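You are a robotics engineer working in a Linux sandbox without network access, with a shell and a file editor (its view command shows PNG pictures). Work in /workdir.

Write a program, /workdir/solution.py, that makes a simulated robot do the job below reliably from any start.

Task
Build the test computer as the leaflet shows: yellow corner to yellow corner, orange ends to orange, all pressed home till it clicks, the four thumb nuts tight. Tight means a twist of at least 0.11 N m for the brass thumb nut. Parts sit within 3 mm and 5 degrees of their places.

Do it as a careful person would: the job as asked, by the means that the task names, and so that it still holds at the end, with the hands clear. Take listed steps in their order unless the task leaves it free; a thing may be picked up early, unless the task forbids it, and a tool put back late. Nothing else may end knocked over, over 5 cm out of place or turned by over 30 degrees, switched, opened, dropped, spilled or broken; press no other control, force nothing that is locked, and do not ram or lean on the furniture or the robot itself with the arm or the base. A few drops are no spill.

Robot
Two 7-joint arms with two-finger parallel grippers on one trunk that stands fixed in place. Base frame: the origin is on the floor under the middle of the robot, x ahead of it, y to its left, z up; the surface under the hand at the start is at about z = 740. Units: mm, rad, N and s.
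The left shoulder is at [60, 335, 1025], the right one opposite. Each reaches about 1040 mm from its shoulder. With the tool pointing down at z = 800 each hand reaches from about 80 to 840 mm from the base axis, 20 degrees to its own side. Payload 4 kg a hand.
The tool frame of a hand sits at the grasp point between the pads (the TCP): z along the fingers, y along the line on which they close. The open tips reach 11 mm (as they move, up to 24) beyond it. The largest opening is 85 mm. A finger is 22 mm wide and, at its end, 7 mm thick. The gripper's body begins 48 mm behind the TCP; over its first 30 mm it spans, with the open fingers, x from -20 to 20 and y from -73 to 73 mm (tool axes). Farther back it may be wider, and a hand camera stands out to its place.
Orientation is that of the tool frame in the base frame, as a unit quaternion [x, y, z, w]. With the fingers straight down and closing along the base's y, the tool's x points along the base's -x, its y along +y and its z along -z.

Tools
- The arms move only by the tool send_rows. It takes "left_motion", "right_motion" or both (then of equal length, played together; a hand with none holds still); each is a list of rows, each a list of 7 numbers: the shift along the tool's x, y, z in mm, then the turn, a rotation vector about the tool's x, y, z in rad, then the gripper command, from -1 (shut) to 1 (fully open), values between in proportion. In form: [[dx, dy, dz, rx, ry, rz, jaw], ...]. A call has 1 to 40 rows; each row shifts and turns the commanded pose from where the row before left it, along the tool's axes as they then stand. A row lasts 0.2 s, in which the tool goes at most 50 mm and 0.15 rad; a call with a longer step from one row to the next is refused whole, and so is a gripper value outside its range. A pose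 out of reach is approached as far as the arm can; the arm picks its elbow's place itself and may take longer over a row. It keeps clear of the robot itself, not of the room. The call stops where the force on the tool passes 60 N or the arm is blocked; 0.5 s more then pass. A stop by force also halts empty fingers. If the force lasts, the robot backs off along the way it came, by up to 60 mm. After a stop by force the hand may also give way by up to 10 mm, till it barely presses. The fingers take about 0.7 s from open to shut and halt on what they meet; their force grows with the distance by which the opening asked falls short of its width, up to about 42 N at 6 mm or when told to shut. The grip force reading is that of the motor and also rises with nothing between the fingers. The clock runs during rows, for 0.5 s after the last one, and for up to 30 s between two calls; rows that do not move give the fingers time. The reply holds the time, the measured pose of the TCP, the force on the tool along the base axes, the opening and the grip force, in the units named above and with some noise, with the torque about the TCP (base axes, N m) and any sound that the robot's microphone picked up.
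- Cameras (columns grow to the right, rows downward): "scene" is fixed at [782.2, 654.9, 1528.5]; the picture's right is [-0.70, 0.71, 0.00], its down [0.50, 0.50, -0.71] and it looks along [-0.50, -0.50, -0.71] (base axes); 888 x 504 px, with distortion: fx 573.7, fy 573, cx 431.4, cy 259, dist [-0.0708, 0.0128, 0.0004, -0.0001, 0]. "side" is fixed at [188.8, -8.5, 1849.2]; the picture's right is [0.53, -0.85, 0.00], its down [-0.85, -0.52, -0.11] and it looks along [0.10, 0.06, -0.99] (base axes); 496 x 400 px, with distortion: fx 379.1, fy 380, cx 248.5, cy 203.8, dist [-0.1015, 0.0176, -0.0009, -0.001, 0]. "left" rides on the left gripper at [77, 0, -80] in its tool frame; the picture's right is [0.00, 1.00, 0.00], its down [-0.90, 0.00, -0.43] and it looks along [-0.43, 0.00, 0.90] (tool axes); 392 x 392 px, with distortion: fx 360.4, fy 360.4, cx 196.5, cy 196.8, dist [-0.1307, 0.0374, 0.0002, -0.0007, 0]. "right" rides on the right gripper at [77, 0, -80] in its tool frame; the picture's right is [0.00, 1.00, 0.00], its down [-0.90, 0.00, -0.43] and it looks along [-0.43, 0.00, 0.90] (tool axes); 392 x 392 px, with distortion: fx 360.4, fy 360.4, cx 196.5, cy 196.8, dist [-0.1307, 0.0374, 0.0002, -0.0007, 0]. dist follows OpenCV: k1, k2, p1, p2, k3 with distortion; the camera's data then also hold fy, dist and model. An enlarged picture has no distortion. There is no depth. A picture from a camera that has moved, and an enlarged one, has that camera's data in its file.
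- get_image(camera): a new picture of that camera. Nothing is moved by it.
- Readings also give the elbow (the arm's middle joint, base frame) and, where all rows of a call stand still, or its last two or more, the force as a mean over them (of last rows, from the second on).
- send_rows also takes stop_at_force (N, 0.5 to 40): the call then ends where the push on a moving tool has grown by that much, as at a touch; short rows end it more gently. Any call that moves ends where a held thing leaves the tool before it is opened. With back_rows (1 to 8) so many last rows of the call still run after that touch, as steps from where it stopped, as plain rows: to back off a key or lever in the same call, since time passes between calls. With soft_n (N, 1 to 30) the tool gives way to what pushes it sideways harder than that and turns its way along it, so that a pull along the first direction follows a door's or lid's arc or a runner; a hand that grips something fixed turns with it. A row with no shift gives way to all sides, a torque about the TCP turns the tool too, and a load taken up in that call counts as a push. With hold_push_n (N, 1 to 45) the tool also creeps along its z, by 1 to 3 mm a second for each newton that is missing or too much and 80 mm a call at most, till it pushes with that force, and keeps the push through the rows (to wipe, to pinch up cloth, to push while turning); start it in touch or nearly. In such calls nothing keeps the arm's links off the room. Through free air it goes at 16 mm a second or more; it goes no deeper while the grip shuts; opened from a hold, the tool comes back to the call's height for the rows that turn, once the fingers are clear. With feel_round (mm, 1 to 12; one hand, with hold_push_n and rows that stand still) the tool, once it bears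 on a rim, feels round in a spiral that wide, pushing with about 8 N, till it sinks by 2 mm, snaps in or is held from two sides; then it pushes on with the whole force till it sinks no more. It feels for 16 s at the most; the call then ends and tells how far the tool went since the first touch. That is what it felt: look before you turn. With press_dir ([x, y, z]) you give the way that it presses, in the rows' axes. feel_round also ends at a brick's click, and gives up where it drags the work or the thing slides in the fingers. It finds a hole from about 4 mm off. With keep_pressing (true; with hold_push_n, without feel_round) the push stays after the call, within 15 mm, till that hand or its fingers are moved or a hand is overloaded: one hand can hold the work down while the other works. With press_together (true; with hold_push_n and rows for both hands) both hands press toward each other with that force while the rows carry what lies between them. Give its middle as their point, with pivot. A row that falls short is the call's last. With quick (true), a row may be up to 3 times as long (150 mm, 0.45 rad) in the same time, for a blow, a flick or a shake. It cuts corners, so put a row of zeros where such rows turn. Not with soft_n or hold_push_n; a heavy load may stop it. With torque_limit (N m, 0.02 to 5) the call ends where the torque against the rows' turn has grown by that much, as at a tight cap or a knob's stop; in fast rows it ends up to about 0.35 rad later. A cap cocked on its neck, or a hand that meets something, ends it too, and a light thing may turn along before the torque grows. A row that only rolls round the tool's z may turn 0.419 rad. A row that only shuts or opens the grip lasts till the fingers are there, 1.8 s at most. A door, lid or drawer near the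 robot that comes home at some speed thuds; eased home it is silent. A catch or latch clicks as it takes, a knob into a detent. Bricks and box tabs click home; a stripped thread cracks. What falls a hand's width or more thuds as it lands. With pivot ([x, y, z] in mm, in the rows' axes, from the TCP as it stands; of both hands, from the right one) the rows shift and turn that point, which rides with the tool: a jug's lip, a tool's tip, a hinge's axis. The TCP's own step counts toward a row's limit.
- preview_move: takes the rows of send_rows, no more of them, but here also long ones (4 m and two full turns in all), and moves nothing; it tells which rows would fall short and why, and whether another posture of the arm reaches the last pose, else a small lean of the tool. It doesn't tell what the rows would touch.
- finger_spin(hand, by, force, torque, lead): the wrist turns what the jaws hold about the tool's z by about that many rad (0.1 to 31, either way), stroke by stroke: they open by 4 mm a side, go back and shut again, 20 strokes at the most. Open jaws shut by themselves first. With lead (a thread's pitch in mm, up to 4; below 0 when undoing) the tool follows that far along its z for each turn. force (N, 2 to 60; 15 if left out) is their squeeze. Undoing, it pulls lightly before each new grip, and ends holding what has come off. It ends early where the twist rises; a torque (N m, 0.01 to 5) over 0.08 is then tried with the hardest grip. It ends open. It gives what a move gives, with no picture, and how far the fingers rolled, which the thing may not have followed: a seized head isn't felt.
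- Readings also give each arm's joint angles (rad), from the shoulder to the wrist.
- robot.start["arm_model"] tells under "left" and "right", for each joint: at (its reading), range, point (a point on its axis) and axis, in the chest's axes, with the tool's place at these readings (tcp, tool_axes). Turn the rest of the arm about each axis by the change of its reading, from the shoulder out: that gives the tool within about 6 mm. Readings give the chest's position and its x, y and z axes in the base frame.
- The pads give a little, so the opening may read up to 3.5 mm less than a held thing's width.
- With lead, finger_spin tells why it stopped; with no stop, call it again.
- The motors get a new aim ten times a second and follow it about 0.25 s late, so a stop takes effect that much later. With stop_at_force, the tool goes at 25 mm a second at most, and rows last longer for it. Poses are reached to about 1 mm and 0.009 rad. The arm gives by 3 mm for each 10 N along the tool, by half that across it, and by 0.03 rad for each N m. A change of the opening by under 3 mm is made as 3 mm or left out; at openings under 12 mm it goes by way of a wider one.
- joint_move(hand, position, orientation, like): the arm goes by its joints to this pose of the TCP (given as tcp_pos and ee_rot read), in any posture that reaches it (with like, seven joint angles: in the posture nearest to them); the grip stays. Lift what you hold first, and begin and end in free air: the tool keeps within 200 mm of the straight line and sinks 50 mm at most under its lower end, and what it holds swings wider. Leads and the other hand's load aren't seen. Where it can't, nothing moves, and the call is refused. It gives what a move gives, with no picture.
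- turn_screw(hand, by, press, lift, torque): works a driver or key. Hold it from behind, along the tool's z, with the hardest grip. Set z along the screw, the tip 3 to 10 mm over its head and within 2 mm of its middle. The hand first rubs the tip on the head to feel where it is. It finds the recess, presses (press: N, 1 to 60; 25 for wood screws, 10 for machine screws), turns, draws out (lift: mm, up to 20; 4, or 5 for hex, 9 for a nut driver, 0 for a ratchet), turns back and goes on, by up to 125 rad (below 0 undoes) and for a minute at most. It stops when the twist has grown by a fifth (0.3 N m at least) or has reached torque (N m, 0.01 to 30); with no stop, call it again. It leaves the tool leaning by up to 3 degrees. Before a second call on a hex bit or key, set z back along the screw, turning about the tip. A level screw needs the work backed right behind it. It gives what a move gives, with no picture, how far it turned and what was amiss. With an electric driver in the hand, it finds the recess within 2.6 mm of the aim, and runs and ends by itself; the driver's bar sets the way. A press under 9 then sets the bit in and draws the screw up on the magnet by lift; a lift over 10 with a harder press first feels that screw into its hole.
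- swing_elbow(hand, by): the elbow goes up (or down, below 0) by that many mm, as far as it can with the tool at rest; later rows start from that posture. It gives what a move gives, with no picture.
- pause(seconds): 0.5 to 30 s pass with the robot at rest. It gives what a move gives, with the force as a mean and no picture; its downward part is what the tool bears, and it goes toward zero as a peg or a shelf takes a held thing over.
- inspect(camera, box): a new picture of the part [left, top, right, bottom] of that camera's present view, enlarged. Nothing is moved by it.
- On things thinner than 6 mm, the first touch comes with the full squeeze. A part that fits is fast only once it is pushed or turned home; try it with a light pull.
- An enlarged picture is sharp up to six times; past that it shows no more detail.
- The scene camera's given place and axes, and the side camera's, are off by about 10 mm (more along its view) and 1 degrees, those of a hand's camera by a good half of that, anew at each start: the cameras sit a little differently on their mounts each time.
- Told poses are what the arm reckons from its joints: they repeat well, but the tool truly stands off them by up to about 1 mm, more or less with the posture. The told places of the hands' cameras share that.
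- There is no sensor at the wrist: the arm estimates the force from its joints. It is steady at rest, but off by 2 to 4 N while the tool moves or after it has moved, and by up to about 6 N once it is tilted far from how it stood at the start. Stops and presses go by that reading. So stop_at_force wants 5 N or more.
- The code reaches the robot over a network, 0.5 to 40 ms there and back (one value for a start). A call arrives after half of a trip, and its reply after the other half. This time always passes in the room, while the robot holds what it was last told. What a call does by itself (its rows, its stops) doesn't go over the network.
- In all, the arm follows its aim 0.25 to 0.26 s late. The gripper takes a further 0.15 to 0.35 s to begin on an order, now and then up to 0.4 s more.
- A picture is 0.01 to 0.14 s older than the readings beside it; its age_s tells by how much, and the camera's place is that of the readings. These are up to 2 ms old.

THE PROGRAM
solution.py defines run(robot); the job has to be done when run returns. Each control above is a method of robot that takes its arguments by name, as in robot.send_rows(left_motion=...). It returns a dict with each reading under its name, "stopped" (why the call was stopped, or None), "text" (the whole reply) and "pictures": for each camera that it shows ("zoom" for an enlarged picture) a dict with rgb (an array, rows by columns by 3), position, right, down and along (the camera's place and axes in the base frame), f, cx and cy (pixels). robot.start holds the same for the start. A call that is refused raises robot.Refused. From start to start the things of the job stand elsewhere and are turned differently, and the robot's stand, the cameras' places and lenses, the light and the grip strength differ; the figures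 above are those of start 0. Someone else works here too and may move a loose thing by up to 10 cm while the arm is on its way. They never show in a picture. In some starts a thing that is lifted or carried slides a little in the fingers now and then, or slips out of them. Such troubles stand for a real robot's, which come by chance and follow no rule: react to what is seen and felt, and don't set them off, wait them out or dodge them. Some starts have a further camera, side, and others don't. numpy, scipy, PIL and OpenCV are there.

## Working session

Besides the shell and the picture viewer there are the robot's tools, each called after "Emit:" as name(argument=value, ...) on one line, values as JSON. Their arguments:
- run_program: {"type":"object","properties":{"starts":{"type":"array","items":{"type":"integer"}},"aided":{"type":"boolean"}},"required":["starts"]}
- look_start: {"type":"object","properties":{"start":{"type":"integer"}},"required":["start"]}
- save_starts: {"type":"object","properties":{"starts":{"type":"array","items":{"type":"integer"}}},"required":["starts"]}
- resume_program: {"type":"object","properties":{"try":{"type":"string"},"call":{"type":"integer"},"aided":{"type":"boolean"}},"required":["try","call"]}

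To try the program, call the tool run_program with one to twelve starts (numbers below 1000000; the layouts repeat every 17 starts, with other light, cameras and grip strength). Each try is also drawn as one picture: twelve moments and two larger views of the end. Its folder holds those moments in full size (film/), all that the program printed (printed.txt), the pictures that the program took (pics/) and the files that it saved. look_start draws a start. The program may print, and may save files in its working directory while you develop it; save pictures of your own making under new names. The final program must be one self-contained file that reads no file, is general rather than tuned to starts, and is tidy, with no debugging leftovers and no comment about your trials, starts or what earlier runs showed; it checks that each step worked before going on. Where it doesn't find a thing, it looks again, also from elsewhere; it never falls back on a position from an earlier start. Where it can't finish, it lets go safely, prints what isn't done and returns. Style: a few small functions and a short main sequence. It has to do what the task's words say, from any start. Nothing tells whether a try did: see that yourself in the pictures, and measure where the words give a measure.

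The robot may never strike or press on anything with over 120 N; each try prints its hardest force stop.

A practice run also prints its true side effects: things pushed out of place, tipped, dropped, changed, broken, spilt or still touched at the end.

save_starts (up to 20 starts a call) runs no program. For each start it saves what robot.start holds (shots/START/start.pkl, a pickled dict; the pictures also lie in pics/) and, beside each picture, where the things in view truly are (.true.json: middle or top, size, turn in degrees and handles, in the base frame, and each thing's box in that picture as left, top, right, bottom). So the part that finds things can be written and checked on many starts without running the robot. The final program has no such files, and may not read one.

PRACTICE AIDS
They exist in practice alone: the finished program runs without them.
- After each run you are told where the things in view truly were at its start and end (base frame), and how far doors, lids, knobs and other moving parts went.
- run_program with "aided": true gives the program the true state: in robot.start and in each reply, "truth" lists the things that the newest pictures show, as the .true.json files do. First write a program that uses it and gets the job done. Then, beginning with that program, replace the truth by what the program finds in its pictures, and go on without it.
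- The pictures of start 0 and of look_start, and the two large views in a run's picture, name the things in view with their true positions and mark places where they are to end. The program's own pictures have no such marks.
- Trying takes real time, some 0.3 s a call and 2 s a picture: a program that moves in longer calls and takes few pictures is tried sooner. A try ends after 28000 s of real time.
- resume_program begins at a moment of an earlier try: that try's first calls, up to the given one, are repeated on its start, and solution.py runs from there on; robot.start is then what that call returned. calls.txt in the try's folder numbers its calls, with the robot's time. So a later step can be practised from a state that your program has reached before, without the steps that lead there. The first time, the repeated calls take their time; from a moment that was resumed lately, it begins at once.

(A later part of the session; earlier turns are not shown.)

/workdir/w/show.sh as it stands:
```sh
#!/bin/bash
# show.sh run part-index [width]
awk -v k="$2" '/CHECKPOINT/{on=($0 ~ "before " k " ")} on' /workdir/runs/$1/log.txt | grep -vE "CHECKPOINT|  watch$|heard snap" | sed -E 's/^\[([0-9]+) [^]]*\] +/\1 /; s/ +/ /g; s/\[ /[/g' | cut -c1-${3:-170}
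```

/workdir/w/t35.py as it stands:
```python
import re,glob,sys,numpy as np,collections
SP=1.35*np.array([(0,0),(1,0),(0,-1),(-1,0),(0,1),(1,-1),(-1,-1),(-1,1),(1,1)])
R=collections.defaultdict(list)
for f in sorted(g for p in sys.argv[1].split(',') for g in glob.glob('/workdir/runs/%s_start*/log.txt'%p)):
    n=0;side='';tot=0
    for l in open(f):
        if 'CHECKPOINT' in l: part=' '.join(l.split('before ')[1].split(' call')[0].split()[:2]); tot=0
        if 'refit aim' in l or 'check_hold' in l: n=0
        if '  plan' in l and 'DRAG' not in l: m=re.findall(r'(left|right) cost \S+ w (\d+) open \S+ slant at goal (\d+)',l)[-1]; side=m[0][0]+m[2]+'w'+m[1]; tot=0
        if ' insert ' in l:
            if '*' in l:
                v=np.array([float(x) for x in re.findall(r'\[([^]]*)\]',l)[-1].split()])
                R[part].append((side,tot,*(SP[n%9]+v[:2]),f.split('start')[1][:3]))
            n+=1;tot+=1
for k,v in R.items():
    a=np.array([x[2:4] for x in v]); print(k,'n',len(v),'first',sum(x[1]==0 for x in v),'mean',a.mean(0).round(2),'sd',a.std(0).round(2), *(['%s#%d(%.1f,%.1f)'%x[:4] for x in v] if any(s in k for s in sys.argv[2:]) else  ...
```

```bash
cd /workdir; grep -n -B14 -A14 "out of the left" runs/035_start1029/log.txt | cut -c1-220
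```

```text
155-[672 1257 c111]   plan beeper module [-110.3 -384.4  -21.4] tilt 92 DETOUR slant 4 right cost 7.1 w 12 open 21/26 slant at goal 4
156-[675 1270 c111]   refit grasp BEEPER moved [ 0.1 -0.2 -0. ] [ 0.1 -0.5 -0.6] score 0.4
157-[681 1278 c111]   grasped beeper module width 11.9 of 11.8
158-[685 1283 c111]   narrow route right True set_down fetch
159-[689 1303 c111]     feel set_down 7 False short by [-0.8  1.2  0. ] F [0.3 0.1 2.4]
160-[689 1303 c111]   release beeper module [-33.8 270.6 -20.9] tilt 92 F [0.3 0.1 2.4] w 11.9
161-[697 1314 c112]   watch
162-[708 1330 c115]   recognise beeper module None 0 [-40. 262.] 3 views 0.66 L 1 [-33.6 270.2 -22. ] tilt 89 mid [507.1  27.7 756.3]
163-[708 1330 c116]   plan beeper module [-33.6 270.2 -22. ] tilt 89 ready slant 60 left cost 16.8 w 12 open 21/26 slant at goal 30
164-[711 1340 c116]   refit grasp BEEPER moved [-0.1  0.1 -0. ] [-0.3  0.1 -0.4] score 0.53
165-[717 1348 c116]   grasped beeper module width 11.9 of 11.8
166-[723 1357 c116]   refit check_hold BEEPER moved [ 0.7  0.  -0. ] [ 0.   0.6 -0. ] score 0.27
167-[728 1362 c117]   survey check_hold got 1 of 2
168-[728 1362 c117]   side check 2 views 0.53 [ 0.9 -0.1  0.4] [ -6.    2.2 -12. ]
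169:[728 1362 c117]   TROUBLE travel out of the left arm's reach
170-[728 1362 c117]   put_away beeper module
171-[731 1374 c118]     feel set_down 7 False short by [-0.6 -0.4  1.8] F [2.3 1.8 2.9]
172-[731 1374 c118]   release beeper module [-28.9 259.4 -21.1] tilt 90 F [2.3 1.8 2.9] w 11.9
173-[740 1389 c118]   watch
174-[751 1406 c121]   recognise beeper module None 0 [-40. 259.] 3 views 0.63 L 1 [-29.6 261.2 -21.8] tilt 89 mid [506.4  28.1 756.4]
175-[751 1406 c122]   plan beeper module [-29.6 261.2 -21.8] tilt 89 ready slant 40 left cost 17.7 w 12 open 26/26 slant at goal 50
176-[755 1420 c122]   refit grasp BEEPER moved [ 0.2 -0.5  0.3] [0.2 0.6 0.1] score 0.66
177-[761 1429 c122]   grasped beeper module width 11.9 of 11.8
178-[767 1439 c123]   refit check_hold BEEPER moved [-0.9 -0.1  0. ] [-0.2 -0.5 -0.1] score 0.27
179-[777 1454 c124]   side check 3 views 0.47 [-1.8  0.1 -0.4] [-12.8  -3.8   9.3]
180-[783 1467 c124]   refit check_hold BEEPER moved [0.3 0.1 0. ] [-0.3  1.1 -0.3] score 0.44
181-[784 1467 c124]   refit aim BOARD moved [0.1 0.1 0. ] [-0.1 -0.   0.2] score 0.6
182-[790 1476 c124]     heard snap
183-[791 1477 c124]     insert feel:[ 0.3 -0.2  5.2] 19:[ 0.  -0.5 -1.2] F6*
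```

```bash
cd /workdir; w/show.sh 035_start1020 9 220; w/show.sh 035_start1035 9 200
```

```text
745 plan beeper module [-50. -422.5 -22.2] tilt 90 DETOUR slant 31 left cost 11.0 w 24 open 38/38 slant at goal 20
750 refit grasp BEEPER moved [-0.3 -0.2 0.5] [0.1 0.5 0.2] score 0.54
756 grasped beeper module width 23.5 of 23.5
762 feel set_down 7 True short by [0.6 -0.5 1.4] F [1.6 -0.7 2.6]
762 release beeper module [-51.1 259.5 -21.4] tilt 90 F [1.6 -0.7 2.6] w 23.5
780 recognise beeper module None 0 [-40. 260.] 3 views 0.58 L 1 [-51.4 260.3 -22.7] tilt 89 mid [358.1 377.5 756.2]
780 plan beeper module [-51.4 260.3 -22.7] tilt 89 ready slant 39 left cost 17.5 w 12 open 26/26 slant at goal 50
784 refit grasp BEEPER moved [-0.3 -0.2 0.7] [0.2 0.2 0. ] score 0.67
790 grasped beeper module width 12.0 of 11.8
796 refit check_hold BEEPER moved [-1.8 0. 0. ] [-0.2 -0.8 -0.1] score 0.37
797 survey check_hold got 0 of 2
797 side check 1 views 0.56 [-5.6 -0. 5.4] [50.8 -1.3 -41.6]
801 refit check_hold BEEPER moved [0.1 0. -0. ] [0. -0. -0.2] score 0.5
802 refit aim BOARD moved [0.4 -0.5 -0. ] [-0. 0. -0.] score 0.57
802 TROUBLE place the beeper module has slid too far in the fingers
802 put_away beeper module
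804 feel set_down 7 False short by [-0.2 -0.5 -0.1] F [0.5 1.2 1. ]
804 release beeper module [79.9 259.5 -28.8] tilt 0 F [0.5 1.2 1. ] w 12.0
823 recognise beeper module None 0 [80. 259.] 3 views 0.63 L 1 [78.5 256.6 -28.7] tilt 0 mid [476.1 373.8 761.6]
823 plan beeper module [78.5 256.6 -28.7] tilt 0 ready slant 0 left cost 3.6 w 12 open 26/26 slant at goal 0
826 refit grasp BEEPER moved [0.2 -0.3 0. ] [-0.5 0.3 -0.3] score 0.67
832 grasped beeper module width 12.0 of 11.8
838 refit check_hold BEEPER moved [-0.2 -0. 0. ] [0. -0.7 -0.2] score 0.48
842 survey check_hold got 1 of 2
842 side check 2 views 0.57 [0.2 0. -0.7] [0.2 -1.3 0.7]
846 refit check_hold BEEPER moved [-0. -0.1 0. ] [0. 0.2 -0.2] score 0.52
847 refit aim BOARD moved [-0.1 -0.5 0. ] [0. 0. -0.] score 0.65
854 insert feel:[0.1 0.1 5.4] 19:[0.3 -0.4 -1.1] F5*
854 spots True
854 release beeper module [83.6 64.7 -0.9] tilt 0 F [1.7 -1.6 5.2] w 12.0
857 placed, clicks 1
840 plan beeper module [-14.3 -452.6 -33.4] tilt 91 DETOUR slant 4 right cost 9.7 w 24 open 38/38 slant at goal 4
843 refit grasp BEEPER moved [0.6 -0.8 0. ] [-0.1 -0. 1. ] score 0.5
849 grasped beeper module width 23.6 of 23.5
855 feel set_down 7 False short by [-0.1 -0.7 0.4] F [-0.5 -0.1 1. ]
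855 release beeper module [131. 263.5 -19.7] tilt 91 F [-0.5 -0.1 1. ] w 23.6
872 recognise beeper module None 0 [121. 260.] 3 views 0.61 L 1 [130. 264.1 -22.4] tilt 89 mid [517.6 227.7 756.3]
872 plan beeper module [130. 264.1 -22.4] tilt 89 ready slant 40 left cost 22.0 w 12 open 21/26 slant at goal 50
876 refit grasp BEEPER moved [-0. 0.5 0.4] [-0.4 0.5 -0.1] score 0.67
882 grasped beeper module width 12.2 of 11.8
889 refit check_hold BEEPER moved [-0.6 0.1 0. ] [0.1 0.8 0. ] score 0.27
896 side check 3 views 0.56 [-1.4 -0.1 1. ] [16.3 4.8 -14.2]
900 refit check_hold BEEPER moved [0.2 0.1 0. ] [-0. 0.3 -0. ] score 0.58
901 refit aim BOARD moved [-0.5 -0.5 0. ] [-0. 0. 0.] score 0.68
901 TROUBLE place the beeper module has slid too far in the fingers
901 put_away beeper module
905 feel set_down 7 False short by [0.3 -0.3 1.3] F [-1.9 -0.5 0.6]
905 release beeper module [109.2 255.7 -19.2] tilt 90 F [-1.9 -0.5 0.6] w 12.2
925 recognise beeper module None 0 [119. 259.] 3 views 0.56 L 1 [110.7 250.1 -26.5] tilt 74 mid [520.1 221.2 755.4]
930 changes 837 930 []
944 recognise beeper module black 160 [121. 253.] 3 views 0.61 L 1 [110.8 250.1 -26.4] tilt 74 mid [520.2 221.2 755.5]
944 plan beeper module [110.8 250.1 -26.4] tilt 74 DETOUR slant 5 left cost 4.6 w 12 open 26/26 slant at goal 5
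947 refit grasp BEEPER moved [-0.3 -0.2 -0. ] [-0.1 -0.5 0.2] score 0.56
953 grasped beeper module width 12.2 of 11.8
958 feel set_down 7 False short by [-0. 0. 1.] F [0. -1.9 0.2]
958 release beeper module [116.7 270.9 -24.9] tilt 74 F [0. -1.9 0.2] w 12.2
976 recognise beeper module None 0 [120. 261.] 3 views 0.61 L 1 [116.2 268.9 -22.7] tilt 89 mid [517.9 225.3 756.2]
976 plan beeper module [116.2 268.9 -22.7] tilt 89 ready slant 59 right cost 12.2 w 12 open 26/26 slant at goal 30
980 refit grasp BEEPER moved [-0.2 0. 0. ] [0. 0. 0.3] score 0.08
980 TROUBLE grasp the beeper module is not where it was
993 recognise beeper module None 0 [119. 259.] 3 views 0.03 L 0.6 [117.5 224.9 9. ] tilt 127 mid [516.1 201.9 780.4]
997 changes 837 997 [(9, -8.0, 95.0), (6, 53.0, 11.0), (6, -43.0, -73.0)]
1010 recognise beeper module black 148 [70. 302.] 3 views 0.6 L 1 [61.7 306.6 -22.5] tilt 89 mid [469.7 267.3 756.3]
1036 plan beeper module [61.7 306.6 -22.5] tilt 89 ready slant 40 left cost 23.7 w 12 open 17/26 slant at goal 50
1039 refit grasp BEEPER moved [0.3 0.4 0.1] [1.2 -0.6 -0.3] score 0.61
1045 grasped beeper module width 12.2 of 11.8
1049 STOPPED send_rows stopped in row 9 (left hand): the held thing left the tool; the commanded pose is now the measured one
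1050 TROUBLE send the beeper module has left the fingers
1058 changes 837 1058 [(15, 39.0, 12.0)]
1074 recognise beeper module black 97 [142. 244.] 3 views 0.58 L 1 [157.8 245.6 -22.3] tilt 90 mid [544.9 210.7 756.4]
1102 plan beeper module [157.8 245.6 -22.3] tilt 90 ready slant 40 left cost 20.2 w 12 open 17/26 slant at goal 50
1105 refit grasp BEEPER moved [-0.1 0.8 0.2] [0.3 0.8 -0.2] score 0.69
1111 grasped beeper module width 12.2 of 11.8
1117 refit check_hold BEEPER moved [-0.1 0.1 0. ] [-0.2 -0.4 -0.3] score 0.52
1124 side check 3 views 0.5 [-0.1 -0. -0. ] [0.9 -0.6 -0.9]
1128 refit check_hold BEEPER moved [0. 0. 0.] [0. 0.2 0.2] score 0.51
1129 refit aim BOARD moved [-0.3 -0.2 -0. ] [-0. 0. 0.] score 0.66
1136 insert feel:[0.3 -0.5 5.6] 19:[0.1 -0.7 -1. ] F4*
1136 spots True
1136 release beeper module [82.6 65.2 -0.2] tilt 0 F [-0.5 -0.9 4.3] w 12.2
1139 placed, clicks 1
```

```bash
cd /workdir; python3 w/t35.py 035 2>&1 | cut -c1-200 | tail -40; for d in runs/035_*; do w/show.sh $(basename $d) 15 200 | grep insert; done
```

```text
6 chipset n 9 first 9 mean [-0.06  0.02] sd [0.4  0.35]
7 wireless n 9 first 7 mean [-0.02  0.09] sd [0.46 0.48]
8 security n 9 first 8 mean [-0.07  0.04] sd [0.25 0.3 ]
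9 beeper n 9 first 8 mean [ 0.37 -0.14] sd [0.39 0.32]
10 boot n 9 first 9 mean [0.03 0.44] sd [0.23 0.47]
11 memory n 9 first 5 mean [ 0.21 -0.22] sd [0.23 0.5 ]
12 memory n 9 first 7 mean [0.09 0.44] sd [0.52 0.98]
13 tower n 9 first 9 mean [0.23 0.13] sd [0.29 0.26]
14 cooler n 9 first 9 mean [-0.21 -0.3 ] sd [0.34 0.59]
15 video n 9 first 7 mean [1.06 0.41] sd [0.44 0.53]
5 socket n 2 first 2 mean [0.1 0.2] sd [0.2 0.2]
1099 insert feel:[0.1 0.3 6.7] 19:[0.9 -0. 6.3] F4 34:[1.3 -0. 5.8] F5
1108 insert feel:[-0.3 0.1 6.5] 19:[0. -0. 6.2] F4 34:[0.5 -0.2 6. ] F4
1118 insert feel:[-0.6 -0.3 6.4] 19:[0.6 2.2 3.1] F5 34:[2.6 2.3 1.2] F6
1143 insert feel:[-0.5 -0.1 7.4] 19:[0.8 0.8 5.1] F4 34:[1.6 0.9 0.2] F4*
1070 insert feel:[0.4 -0.2 7.9] 19:[0.7 -0.1 7.1] F4 34:[1.4 -0.6 1.2] F2*
1018 insert feel:[-0.2 0.5 7.7] 19:[0.8 1.1 5.7] F4 34:[0.9 1.1 1.2] F2*
1051 insert feel:[0.2 -0.6 7.7] 19:[1.3 0.5 6.4] F3 34:[1.4 0.4 6.2] F4
1059 insert feel:[0.3 -0.6 8.9] 19:[0.8 -1.1 8.3] F3
1069 insert feel:[0.3 0.3 8.1] 19:[0.7 1.9 4.9] F3 34:[1.2 1.7 -0.2] F3*
937 insert feel:[-0.3 0.2 7.4] 19:[0.8 0.8 4.9] F4 34:[0.5 -0.3 0.3] F2*
1042 insert feel:[-0.4 0.2 7.4] 19:[0.7 0.5 5. ] F3 34:[1.3 0.6 0.7] F2*
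1001 insert feel:[0.3 0.1 7.5] 19:[0.5 -0.1 4.6] F3 34:[0.6 0.5 -0.4] F3*
1055 insert feel:[0. -0. 7.6] 19:[0.6 0.2 5.7] F4 34:[1.6 0.2 0.6] F5*
1399 insert feel:[0.2 0.3 7.9] 19:[-0. 0.6 5.3] F3 34:[0.4 0.9 0.5] F2*
```

```bash
cd /workdir; w/show.sh 035_start1024 6 220; echo; grep -n -B8 -A8 "other arm is in the way" runs/035_start1020/log.txt | cut -c1-200
```

```text
516 plan chipset heat sink [-84.1 -376.8 -24.2] tilt 22 ready slant 8 right cost 8.7 w 36 open 50/50 slant at goal 30
519 refit grasp HEAT_SINK moved [0.3 -0.5 0. ] [-0.2 0.6 2.1] score 0.37
525 grasped chipset heat sink width 36.0 of 36.0
533 refit check_hold HEAT_SINK moved [-0.1 0. -0. ] [0.1 -0.6 0.1] score 0.31
534 refit aim BOARD moved [-0.4 0.3 0.2] [-0. 0. -0.1] score 0.72
543 insert feel:[0.1 0.1 1.9] 19:[-0.5 0.1 0.7] F4 34:[1.5 0.2 -8.4] F4
543 spots True
543 release chipset heat sink [47.9 15.6 -8. ] tilt 1 F [4.6 3.3 4.3] w 36.0
546 placed, clicks 0
552 confirm chipset heat sink [1.9 -0.1 0.1 0.1 -0.7 0.2] 0.67
558 feel press 30 False short by [0.1 -0. 14.7] F [-5.3 -5.8 27.2]
562 feel press 40 False short by [-0.4 -0.7 19.7] F [-9.9 -8.6 37.6]
563 TROUBLE press the chipset heat sink did not click
577 recognise chipset heat sink None 0 [45. 16.] 3 views 0.83 L 1 [41.1 15.6 1.2] tilt 0 mid [439. -16.8 788.4]
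577 plan chipset heat sink [41.1 15.6 1.2] tilt 0 ready slant 0 right cost 5.5 w 26 open 40/40 slant at goal 0
580 refit grasp HEAT_SINK moved [0.1 0.5 0. ] [-0.1 -0.4 -0.1] score 0.69
586 grasped chipset heat sink width 26.1 of 26.0
592 refit check_hold HEAT_SINK moved [0.4 0.1 -0. ] [-0.3 0.1 0.2] score 0.64
593 refit aim BOARD moved [-0.1 0.6 0.1] [0. -0. -0.1] score 0.76
600 insert feel:[0.3 -0.2 2.1] 19:[0.1 -0.6 0.7] F6*
600 spots True
600 release chipset heat sink [47.1 15.4 0.9] tilt 0 F [-2.2 -0.3 5.6] w 26.1
603 placed, clicks 1

260-[1083 1898 c178]   grasped video card width 18.0 of 17.1
261-[1089 1906 c178]   refit check_hold CARD moved [-0.1 -0.  -0. ] [-0.5 -1.2 -0. ] score 0.67
262-[1090 1906 c178]   refit aim BOARD moved [ 0.1 -0.6  0. ] [ 0.  0. -0.] score 0.59
263-[1099 1918 c178]     insert feel:[0.1 0.3 6.7] 19:[ 0.9 -0.   6.3] F4 34:[ 1.3 -0.   5.8] F5
264-[1108 1931 c178]     insert feel:[-0.3  0.1  6.5] 19:[ 0.  -0.   6.2] F4 34:[ 0.5 -0.2  6. ] F4
265-[1118 1944 c178]     insert feel:[-0.6 -0.3  6.4] 19:[0.6 2.2 3.1] F5 34:[2.6 2.3 1.2] F6
266-[1120 1947 c178]    spots False
267-[1124 1950 c178]   refit check_hold CARD moved [-0.6 -0.  -0. ] [-0.6 -0.6  0.2] score 0.59
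268:[1129 1957 c179]   TROUBLE travel the other arm is in the way
269:[1129 1957 c179]   TROUBLE travel the other arm is in the way
270-[1129 1957 c179]   survey check_hold got 1 of 2
271-[1129 1957 c179]   side check 2 views 0.6 [-1.1 -0.1 -5.4] [ 0.4 -2.5 -0.3]
272-[1133 1962 c180]   refit check_hold CARD moved [ 0.1  0.  -0. ] [ 0.1 -1.3  0.1] score 0.69
273-[1134 1962 c180]   refit aim BOARD moved [ 0.1 -0.6  0. ] [-0.  0. -0.] score 0.56
274-[1142 1973 c180]     heard snap
275-[1143 1974 c180]     insert feel:[-0.5 -0.1  7.4] 19:[0.8 0.8 5.1] F4 34:[1.6 0.9 0.2] F4*
276-[1143 1974 c180]    spots True
277-[1143 1974 c180]   release video card [ 73.4 -15.4   2.4] tilt 1 F [0.5 2.1 3.6] w 18.0
```

Emit:
run_program(starts=[1030,1031,1032,1036,1040,1044,1050,1051,1060])

```text
start 1030: the program ran to its end; ended at 2005 s after 1112 calls; force stops 0; side effects: none; picture: runs/036_start1030/film.png
truly, at the start (base frame, mm): green mainboard middle [458.0, 285.0, 782.0], turned -90.0 degrees; processor middle [340.0, -190.0, 767.0], turned -90.0 degrees; brass thumb nut middle [247.0, 390.0, 758.0], turned -48.0 degrees; brass thumb nut middle [336.0, 301.0, 758.0], turned 37.0 degrees; brass thumb nut middle [337.0, 384.0, 758.0], turned -83.0 degrees; brass thumb nut middle [247.0, 4.0, 758.0], turned -67.0 degrees; socket frame middle [336.0, -272.0, 764.0], turned -90.0 degrees; chipset heat sink middle [304.0, -397.0, 760.0], turned 176.0 degrees; wireless module middle [355.0, -415.0, 751.0], turned -91.0 degrees; security module middle [270.0, -245.0, 769.0], turned -90.0 degrees; beeper module middle [269.0, -131.0, 757.0], turned 39.0 degrees; boot stick middle [270.0, -355.0, 778.0], turned -90.0 degrees; white memory module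 middle [443.0, -336.0, 769.0], turned -90.0 degrees; white memory module middle [443.0, -384.0, 769.0], turned -90.0 degrees; tower cooler middle [453.0, -195.0, 808.0], turned -90.0 degrees; cooler fan middle [453.0, -278.0, 792.0], turned -90.0 degrees
truly, at the end (base frame, mm): green mainboard middle [398.0, 17.0, 794.0], turned -90.0 degrees; processor middle [377.0, 12.0, 784.0], turned -90.0 degrees; brass thumb nut middle [479.0, -99.0, 866.0], turned 45.0 degrees; brass thumb nut middle [484.0, 113.0, 786.0], turned -98.0 degrees; brass thumb nut middle [312.0, 113.0, 786.0], turned 16.0 degrees; brass thumb nut middle [450.0, -79.0, 786.0], turned -4.0 degrees; socket frame middle [376.0, 12.0, 782.0], turned -90.0 degrees; chipset heat sink middle [445.0, 31.0, 788.0], turned -91.0 degrees; wireless module middle [438.0, -45.0, 796.0], turned -90.0 degrees; security module middle [445.0, -8.0, 793.0], turned 90.0 degrees; beeper module middle [482.0, 82.0, 790.0], turned -90.0 degrees; boot stick middle [314.0, 37.0, 802.0], turned -90.0 degrees; white memory module middle [394.0, 80.0, 797.0], turned -90.0 degrees; white memory module middle [394.0, 99.0, 798.0], turned -90.0 degrees; tower cooler middle [376.0, 26.0, 836.0], turned -90.0 degrees; cooler fan middle [376.0, 45.0, 854.0], turned -90.0 degrees
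Attempt 1: out of the right arm's reach.
The computer is built.

start 1031: the program ran to its end; ended at 2213 s after 1227 calls; force stops 0; side effects: none; picture: runs/036_start1031/film.png
truly, at the start (base frame, mm): green mainboard middle [458.0, 385.0, 782.0], turned -90.0 degrees; processor middle [340.0, -90.0, 767.0], turned -90.0 degrees; brass thumb nut middle [323.0, 398.0, 758.0], turned 36.0 degrees; brass thumb nut middle [254.0, 445.0, 758.0], turned -72.0 degrees; brass thumb nut middle [291.0, 497.0, 758.0], turned -174.0 degrees; brass thumb nut middle [258.0, 325.0, 758.0], turned 102.0 degrees; socket frame middle [336.0, -172.0, 764.0], turned -90.0 degrees; chipset heat sink middle [267.0, -290.0, 760.0], turned -2.0 degrees; wireless module middle [229.0, -161.0, 752.0], turned 41.0 degrees; security module middle [270.0, -145.0, 769.0], turned -90.0 degrees; beeper module middle [295.0, -227.0, 757.0], turned -65.0 degrees; boot stick middle [270.0, -255.0, 778.0], turned -90.0 degrees; white memory module middle [443.0, -236.0, 769.0], turned -90.0 degrees; white memory module middle [443.0, -284.0, 769.0], turned -90.0 degrees; tower cooler middle [453.0, -95.0, 808.0], turned -90.0 degrees; cooler fan middle [453.0, -178.0, 792.0], turned -90.0 degrees
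truly, at the end (base frame, mm): green mainboard middle [399.0, 116.0, 794.0], turned -90.0 degrees; processor middle [377.0, 111.0, 784.0], turned -90.0 degrees; brass thumb nut middle [485.0, 213.0, 786.0], turned -43.0 degrees; brass thumb nut middle [313.0, 213.0, 786.0], turned -114.0 degrees; brass thumb nut middle [479.0, 1.0, 866.0], turned 98.0 degrees; brass thumb nut middle [450.0, 21.0, 786.0], turned 120.0 degrees; socket frame middle [377.0, 111.0, 782.0], turned 90.0 degrees; chipset heat sink middle [446.0, 131.0, 788.0], turned -89.0 degrees; wireless module middle [439.0, 54.0, 796.0], turned 90.0 degrees; security module middle [446.0, 91.0, 793.0], turned -90.0 degrees; beeper module middle [482.0, 183.0, 790.0], turned 90.0 degrees; boot stick middle [315.0, 137.0, 802.0], turned -90.0 degrees; white memory module middle [394.0, 180.0, 797.0], turned -90.0 degrees; white memory module middle [394.0, 199.0, 798.0], turned -90.0 degrees; tower cooler middle [377.0, 126.0, 836.0], turned -90.0 degrees; cooler fan middle [377.0, 144.0, 854.0], turned -90.0 degrees
Attempt 1: the thumb nut has slid too far in the fingers.
The computer is built.

start 1032: the program ran to its end; ended at 2227 s after 1230 calls; force stops 0; side effects: none; picture: runs/036_start1032/film.png
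truly, at the start (base frame, mm): green mainboard middle [608.0, -65.0, 782.0], turned -90.0 degrees; processor middle [490.0, -540.0, 767.0], turned -90.0 degrees; brass thumb nut middle [480.0, 59.0, 758.0], turned 20.0 degrees; brass thumb nut middle [410.0, -83.0, 758.0], turned 140.0 degrees; brass thumb nut middle [392.0, -40.0, 758.0], turned -27.0 degrees; brass thumb nut middle [700.0, -257.0, 758.0], turned 21.0 degrees; socket frame middle [486.0, -622.0, 764.0], turned -90.0 degrees; chipset heat sink middle [461.0, -764.0, 754.0], turned -112.0 degrees; wireless module middle [384.0, -497.0, 754.0], turned -59.0 degrees; security module middle [420.0, -595.0, 769.0], turned -90.0 degrees; beeper module middle [397.0, -769.0, 752.0], turned -74.0 degrees; boot stick middle [420.0, -705.0, 778.0], turned -90.0 degrees; white memory module middle [593.0, -686.0, 769.0], turned -90.0 degrees; white memory module middle [593.0, -734.0, 769.0], turned -90.0 degrees; tower cooler middle [603.0, -545.0, 808.0], turned -90.0 degrees; cooler fan middle [603.0, -628.0, 792.0], turned -90.0 degrees
truly, at the end (base frame, mm): green mainboard middle [548.0, -333.0, 794.0], turned -90.0 degrees; processor middle [526.0, -337.0, 784.0], turned -90.0 degrees; brass thumb nut middle [462.0, -237.0, 786.0], turned -85.0 degrees; brass thumb nut middle [600.0, -429.0, 786.0], turned 46.0 degrees; brass thumb nut middle [634.0, -237.0, 786.0], turned -71.0 degrees; brass thumb nut middle [629.0, -449.0, 866.0], turned 11.0 degrees; socket frame middle [526.0, -338.0, 782.0], turned 0.0 degrees; chipset heat sink middle [595.0, -318.0, 788.0], turned -90.0 degrees; wireless module middle [588.0, -395.0, 796.0], turned 90.0 degrees; security module middle [595.0, -357.0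, 793.0], turned -90.0 degrees; beeper module middle [631.0, -267.0, 790.0], turned 90.0 degrees; boot stick middle [464.0, -313.0, 802.0], turned -90.0 degrees; white memory module middle [543.0, -269.0, 797.0], turned -90.0 degrees; white memory module middle [543.0, -250.0, 797.0], turned -90.0 degrees; tower cooler middle [526.0, -323.0, 836.0], turned -90.0 degrees; cooler fan middle [526.0, -305.0, 854.0], turned -90.0 degrees
Attempt 1: out of the right arm's reach.
Attempt 2: the beeper module is not where it was.
Attempt 3: out of the right arm's reach.
Attempt 4: out of the right arm's reach.
The computer is built.

start 1036: the program ran to its end; ended at 2003 s after 1123 calls; force stops 0; side effects: none; picture: runs/036_start1036/film.png
truly, at the start (base frame, mm): green mainboard middle [458.0, 185.0, 782.0], turned -90.0 degrees; processor middle [340.0, -290.0, 767.0], turned -90.0 degrees; brass thumb nut middle [317.0, 290.0, 758.0], turned -37.0 degrees; brass thumb nut middle [210.0, 212.0, 748.0], turned 91.0 degrees; brass thumb nut middle [342.0, 190.0, 758.0], turned 85.0 degrees; brass thumb nut middle [242.0, 54.0, 758.0], turned 148.0 degrees; socket frame middle [336.0, -372.0, 764.0], turned -90.0 degrees; chipset heat sink middle [226.0, -380.0, 751.0], turned -97.0 degrees; wireless module middle [219.0, -296.0, 744.0], turned 89.0 degrees; security module middle [270.0, -345.0, 769.0], turned -90.0 degrees; beeper module middle [249.0, -487.0, 757.0], turned -40.0 degrees; boot stick middle [270.0, -455.0, 778.0], turned -90.0 degrees; white memory module middle [443.0, -436.0, 769.0], turned -90.0 degrees; white memory module middle [443.0, -484.0, 769.0], turned -90.0 degrees; tower cooler middle [453.0, -295.0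, 808.0], turned -90.0 degrees; cooler fan middle [453.0, -378.0, 792.0], turned -90.0 degrees
truly, at the end (base frame, mm): green mainboard middle [399.0, -82.0, 794.0], turned -90.0 degrees; processor middle [377.0, -87.0, 784.0], turned -90.0 degrees; brass thumb nut middle [479.0, -199.0, 866.0], turned -42.0 degrees; brass thumb nut middle [484.0, 13.0, 786.0], turned 41.0 degrees; brass thumb nut middle [450.0, -179.0, 786.0], turned 47.0 degrees; socket frame middle [377.0, -87.0, 782.0], turned -90.0 degrees; chipset heat sink middle [446.0, -67.0, 788.0], turned 90.0 degrees; wireless module middle [439.0, -145.0, 796.0], turned -90.0 degrees; security module middle [446.0, -107.0, 793.0], turned -90.0 degrees; beeper module middle [482.0, -16.0, 790.0], turned 90.0 degrees; boot stick middle [315.0, -62.0, 802.0], turned -90.0 degrees; white memory module middle [394.0, -19.0, 797.0], turned -90.0 degrees; white memory module middle [394.0, 0.0, 798.0], turned -90.0 degrees; tower cooler middle [377.0, -73.0, 836.0], turned -90.0 degrees; cooler fan middle [377.0, -54.0, 854.0], turned -90.0 degrees; small video card middle [480.0, -121.0, 820.0], turned -90.0 degrees
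The computer is built.

start 1040: the program ran to its end; ended at 2194 s after 1232 calls; force stops 0; side effects: none; picture: runs/036_start1040/film.png
truly, at the start (base frame, mm): green mainboard middle [458.0, 385.0, 782.0], turned -90.0 degrees; processor middle [340.0, -90.0, 767.0], turned -90.0 degrees; brass thumb nut middle [328.0, 348.0, 758.0], turned 90.0 degrees; brass thumb nut middle [240.0, 451.0, 758.0], turned -89.0 degrees; brass thumb nut middle [306.0, 400.0, 758.0], turned -73.0 degrees; brass thumb nut middle [217.0, 65.0, 748.0], turned 93.0 degrees; socket frame middle [336.0, -172.0, 764.0], turned -90.0 degrees; chipset heat sink middle [338.0, -308.0, 755.0], turned -76.0 degrees; wireless module middle [229.0, -233.0, 751.0], turned 1.0 degrees; security module middle [270.0, -145.0, 769.0], turned -90.0 degrees; beeper module middle [262.0, -179.0, 757.0], turned -97.0 degrees; boot stick middle [270.0, -255.0, 778.0], turned -90.0 degrees; white memory module middle [443.0, -236.0, 769.0], turned -90.0 degrees; white memory module middle [443.0, -284.0, 769.0], turned -90.0 degrees; tower cooler middle [453.0, -95.0, 808.0], turned -90.0 degrees; cooler fan middle [453.0, -178.0, 792.0], turned -90.0 degrees
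truly, at the end (base frame, mm): green mainboard middle [398.0, 118.0, 794.0], turned -90.0 degrees; processor middle [377.0, 113.0, 784.0], turned -89.0 degrees; brass thumb nut middle [484.0, 214.0, 786.0], turned 69.0 degrees; brass thumb nut middle [312.0, 214.0, 786.0], turned -139.0 degrees; brass thumb nut middle [480.0, 2.0, 866.0], turned -34.0 degrees; brass thumb nut middle [451.0, 22.0, 786.0], turned 98.0 degrees; socket frame middle [376.0, 113.0, 782.0], turned 90.0 degrees; chipset heat sink middle [445.0, 133.0, 788.0], turned 91.0 degrees; wireless module middle [439.0, 56.0, 796.0], turned 90.0 degrees; security module middle [445.0, 93.0, 793.0], turned -90.0 degrees; beeper module middle [481.0, 185.0, 790.0], turned 90.0 degrees; boot stick middle [314.0, 137.0, 803.0], turned -89.0 degrees; white memory module middle [393.0, 181.0, 798.0], turned -90.0 degrees; white memory module middle [393.0, 200.0, 797.0], turned -90.0 degrees; tower cooler middle [376.0, 127.0, 836.0], turned -90.0 degrees; cooler fan middle [376.0, 146.0, 854.0], turned -90.0 degrees
Attempt 1: the fingers missed the thumb nut.
The computer is built.

start 1044: the program ran to its end; ended at 2186 s after 1211 calls; force stops 0; side effects: none; picture: runs/036_start1044/film.png
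truly, at the start (base frame, mm): green mainboard middle [458.0, 285.0, 782.0], turned -90.0 degrees; processor middle [340.0, -190.0, 767.0], turned -90.0 degrees; brass thumb nut middle [307.0, 391.0, 758.0], turned -117.0 degrees; brass thumb nut middle [256.0, 279.0, 758.0], turned -122.0 degrees; brass thumb nut middle [270.0, 414.0, 758.0], turned 170.0 degrees; brass thumb nut middle [298.0, 200.0, 758.0], turned -90.0 degrees; socket frame middle [336.0, -272.0, 764.0], turned -90.0 degrees; chipset heat sink middle [304.0, -356.0, 760.0], turned -108.0 degrees; wireless module middle [226.0, -142.0, 751.0], turned 117.0 degrees; security module middle [270.0, -245.0, 769.0], turned -90.0 degrees; beeper module middle [223.0, -302.0, 752.0], turned 177.0 degrees; boot stick middle [270.0, -355.0, 778.0], turned -90.0 degrees; white memory module middle [443.0, -336.0, 769.0], turned -90.0 degrees; white memory module middle [443.0, -384.0, 769.0], turned -90.0 degrees; tower cooler middle [453.0, -195.0, 808.0], turned -90.0 degrees; cooler fan middle [453.0, -278.0, 792.0], turned -90.0 degrees
truly, at the end (base frame, mm): green mainboard middle [398.0, 17.0, 794.0], turned -90.0 degrees; processor middle [376.0, 12.0, 784.0], turned -90.0 degrees; brass thumb nut middle [312.0, 113.0, 786.0], turned -161.0 degrees; brass thumb nut middle [484.0, 113.0, 786.0], turned -115.0 degrees; brass thumb nut middle [479.0, -99.0, 866.0], turned -115.0 degrees; socket frame middle [376.0, 12.0, 782.0], turned 90.0 degrees; chipset heat sink middle [445.0, 32.0, 788.0], turned -90.0 degrees; wireless module middle [438.0, -45.0, 796.0], turned 90.0 degrees; beeper module middle [480.0, 83.0, 790.0], turned 90.0 degrees; boot stick middle [314.0, 37.0, 802.0], turned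 -89.0 degrees; white memory module middle [393.0, 80.0, 797.0], turned -90.0 degrees; white memory module middle [393.0, 99.0, 798.0], turned -90.0 degrees; tower cooler middle [376.0, 26.0, 836.0], turned -90.0 degrees; cooler fan middle [375.0, 45.0, 854.0], turned -90.0 degrees; small video card middle [479.0, -21.0, 820.0], turned -90.0 degrees; teal t-shirt middle [363.0, 590.0, 774.0], its own corners (two of the hem, then the upper outer ends) [[250.0, 624.0, 747.0], [358.0, 532.0, 746.0], [372.0, 547.0, 758.0], [324.0, 665.0, 745.0]], the middle of its top edge [426.0, 561.0, 749.0], 19% lying open
The computer is built.

start 1050: the program ran to its end; ended at 1989 s after 1130 calls; force stops 0; side effects: none; picture: runs/036_start1050/film.png
truly, at the start (base frame, mm): green mainboard middle [458.0, 285.0, 782.0], turned -90.0 degrees; processor middle [340.0, -190.0, 767.0], turned -90.0 degrees; brass thumb nut middle [256.0, 276.0, 758.0], turned 178.0 degrees; brass thumb nut middle [297.0, 281.0, 758.0], turned -134.0 degrees; brass thumb nut middle [240.0, 366.0, 758.0], turned 1.0 degrees; brass thumb nut middle [268.0, 132.0, 758.0], turned 78.0 degrees; socket frame middle [336.0, -272.0, 764.0], turned -90.0 degrees; chipset heat sink middle [336.0, -355.0, 765.0], turned -90.0 degrees; wireless module middle [226.0, -407.0, 752.0], turned -122.0 degrees; security module middle [270.0, -245.0, 769.0], turned -90.0 degrees; beeper module middle [258.0, -422.0, 745.0], turned -91.0 degrees; boot stick middle [270.0, -355.0, 778.0], turned -90.0 degrees; white memory module middle [443.0, -336.0, 769.0], turned -90.0 degrees; white memory module middle [443.0, -384.0, 769.0], turned -90.0 degrees; tower cooler middle [453.0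, -195.0, 808.0], turned -90.0 degrees; cooler fan middle [453.0, -278.0, 792.0], turned -90.0 degrees
truly, at the end (base frame, mm): green mainboard middle [397.0, 18.0, 794.0], turned -90.0 degrees; processor middle [374.0, 12.0, 784.0], turned -90.0 degrees; brass thumb nut middle [482.0, 115.0, 786.0], turned 50.0 degrees; brass thumb nut middle [450.0, -77.0, 786.0], turned 72.0 degrees; brass thumb nut middle [479.0, -97.0, 866.0], turned 61.0 degrees; socket frame middle [375.0, 12.0, 782.0], turned 91.0 degrees; chipset heat sink middle [443.0, 33.0, 788.0], turned -89.0 degrees; wireless module middle [437.0, -44.0, 796.0], turned 90.0 degrees; security module middle [444.0, -7.0, 793.0], turned 90.0 degrees; beeper module middle [479.0, 84.0, 790.0], turned -90.0 degrees; boot stick middle [312.0, 37.0, 802.0], turned -89.0 degrees; white memory module middle [391.0, 81.0, 797.0], turned -90.0 degrees; white memory module middle [391.0, 100.0, 797.0], turned -90.0 degrees; tower cooler middle [375.0, 27.0, 836.0], turned -90.0 degrees; cooler fan middle [374.0, 45.0, 854.0], turned -90.0 degrees; small video card middle [478.0, -21.0, 820.0], turned -90.0 degrees
Attempt 1: the thumb nut is not where it was.
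The computer is built.

start 1051: the program ran to its end; ended at 1902 s after 1044 calls; force stops 0; side effects: none; picture: runs/036_start1051/film.png
truly, at the start (base frame, mm): green mainboard middle [458.0, 285.0, 782.0], turned -90.0 degrees; processor middle [340.0, -190.0, 767.0], turned -90.0 degrees; brass thumb nut middle [334.0, 353.0, 758.0], turned 147.0 degrees; brass thumb nut middle [265.0, 266.0, 758.0], turned -137.0 degrees; brass thumb nut middle [241.0, 409.0, 758.0], turned 124.0 degrees; brass thumb nut middle [258.0, 92.0, 758.0], turned -23.0 degrees; socket frame middle [336.0, -272.0, 764.0], turned -90.0 degrees; chipset heat sink middle [336.0, -355.0, 765.0], turned -90.0 degrees; wireless module middle [253.0, -145.0, 755.0], turned 117.0 degrees; security module middle [270.0, -245.0, 769.0], turned -90.0 degrees; beeper module middle [229.0, -108.0, 746.0], turned -100.0 degrees; boot stick middle [270.0, -355.0, 778.0], turned -90.0 degrees; white memory module middle [443.0, -336.0, 769.0], turned -90.0 degrees; white memory module middle [443.0, -384.0, 769.0], turned -90.0 degrees; tower cooler middle [453.0, -195.0, 808.0], turned -90.0 degrees; cooler fan middle [453.0, -278.0, 792.0], turned -90.0 degrees
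truly, at the end (base frame, mm): green mainboard middle [398.0, 17.0, 794.0], turned -90.0 degrees; processor middle [376.0, 12.0, 784.0], turned -90.0 degrees; brass thumb nut middle [484.0, 114.0, 786.0], turned -131.0 degrees; brass thumb nut middle [479.0, -98.0, 866.0], turned -114.0 degrees; brass thumb nut middle [312.0, 113.0, 786.0], turned -130.0 degrees; socket frame middle [376.0, 12.0, 782.0], turned -89.0 degrees; chipset heat sink middle [445.0, 32.0, 788.0], turned -90.0 degrees; wireless module middle [438.0, -45.0, 796.0], turned 90.0 degrees; boot stick middle [314.0, 37.0, 802.0], turned -90.0 degrees; white memory module middle [393.0, 81.0, 797.0], turned -90.0 degrees; white memory module middle [393.0, 100.0, 798.0], turned -90.0 degrees; tower cooler middle [376.0, 27.0, 836.0], turned -90.0 degrees; cooler fan middle [376.0, 45.0, 854.0], turned -90.0 degrees; small video card middle [480.0, -21.0, 820.0], turned -90.0 degrees; yellow duster middle [380.0, -576.0, 765.0], its own corners [[320.0, -515.0, 745.0], [314.0, -609.0, 745.0], [476.0, -605.0, 771.0], [316.0, -540.0, 792.0]], 22% lying open; teal t-shirt middle [363.0, 590.0, 774.0], its own corners (two of the hem, then the upper outer ends) [[250.0, 624.0, 747.0], [358.0, 533.0, 746.0], [371.0, 548.0, 758.0], [324.0, 665.0, 745.0]], the middle of its top edge [426.0, 561.0, 749.0], 19% lying open
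Attempt 1: the fingers missed the wireless module.
The computer is built.

start 1060: the program ran to its end; ended at 2863 s after 1807 calls; force stops 0; side effects: none; picture: runs/036_start1060/film.png
truly, at the start (base frame, mm): green mainboard middle [458.0, 235.0, 782.0], turned -90.0 degrees; processor middle [340.0, -240.0, 767.0], turned -90.0 degrees; brass thumb nut middle [323.0, 299.0, 758.0], turned 79.0 degrees; brass thumb nut middle [239.0, 219.0, 758.0], turned 13.0 degrees; brass thumb nut middle [255.0, 284.0, 758.0], turned 90.0 degrees; brass thumb nut middle [213.0, 51.0, 748.0], turned 91.0 degrees; socket frame middle [336.0, -322.0, 764.0], turned -90.0 degrees; chipset heat sink middle [256.0, -126.0, 760.0], turned -52.0 degrees; wireless module middle [228.0, -393.0, 751.0], turned -7.0 degrees; security module middle [270.0, -295.0, 769.0], turned -90.0 degrees; beeper module middle [256.0, -445.0, 757.0], turned 13.0 degrees; boot stick middle [270.0, -405.0, 778.0], turned -90.0 degrees; white memory module middle [443.0, -386.0, 769.0], turned -90.0 degrees; white memory module middle [443.0, -434.0, 769.0], turned -90.0 degrees; tower cooler middle [453.0, -245.0, 808.0], turned -90.0 degrees; cooler fan middle [453.0, -328.0, 792.0], turned -90.0 degrees
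truly, at the end (base frame, mm): green mainboard middle [399.0, -36.0, 794.0], turned -91.0 degrees; processor middle [377.0, -40.0, 784.0], turned -91.0 degrees; brass thumb nut middle [314.0, 62.0, 786.0], turned 93.0 degrees; brass thumb nut middle [486.0, 58.0, 786.0], turned -6.0 degrees; brass thumb nut middle [448.0, -133.0, 786.0], turned 154.0 degrees; socket frame middle [376.0, -40.0, 782.0], turned -91.0 degrees; chipset heat sink middle [446.0, -22.0, 788.0], turned -91.0 degrees; wireless module middle [437.0, -98.0, 796.0], turned 88.0 degrees; security module middle [445.0, -61.0, 793.0], turned 89.0 degrees; beeper module middle [483.0, 28.0, 790.0], turned 89.0 degrees; boot stick middle [315.0, -13.0, 802.0], turned -91.0 degrees; white memory module middle [395.0, 28.0, 797.0], turned -91.0 degrees; white memory module middle [396.0, 47.0, 797.0], turned -91.0 degrees; tower cooler middle [377.0, -26.0, 836.0], turned -91.0 degrees; cooler fan middle [377.0, -7.0, 854.0], turned -91.0 degrees; small video card middle [479.0, -76.0, 820.0], turned -91.0 degrees
Attempt 1: the video card does not go into its place.
Attempt 1: the nut is not on its stud.
Attempt 2: the nut is not on its stud.
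Stopped: the thumb nut was not found. Not mounted: thumb nut.
```

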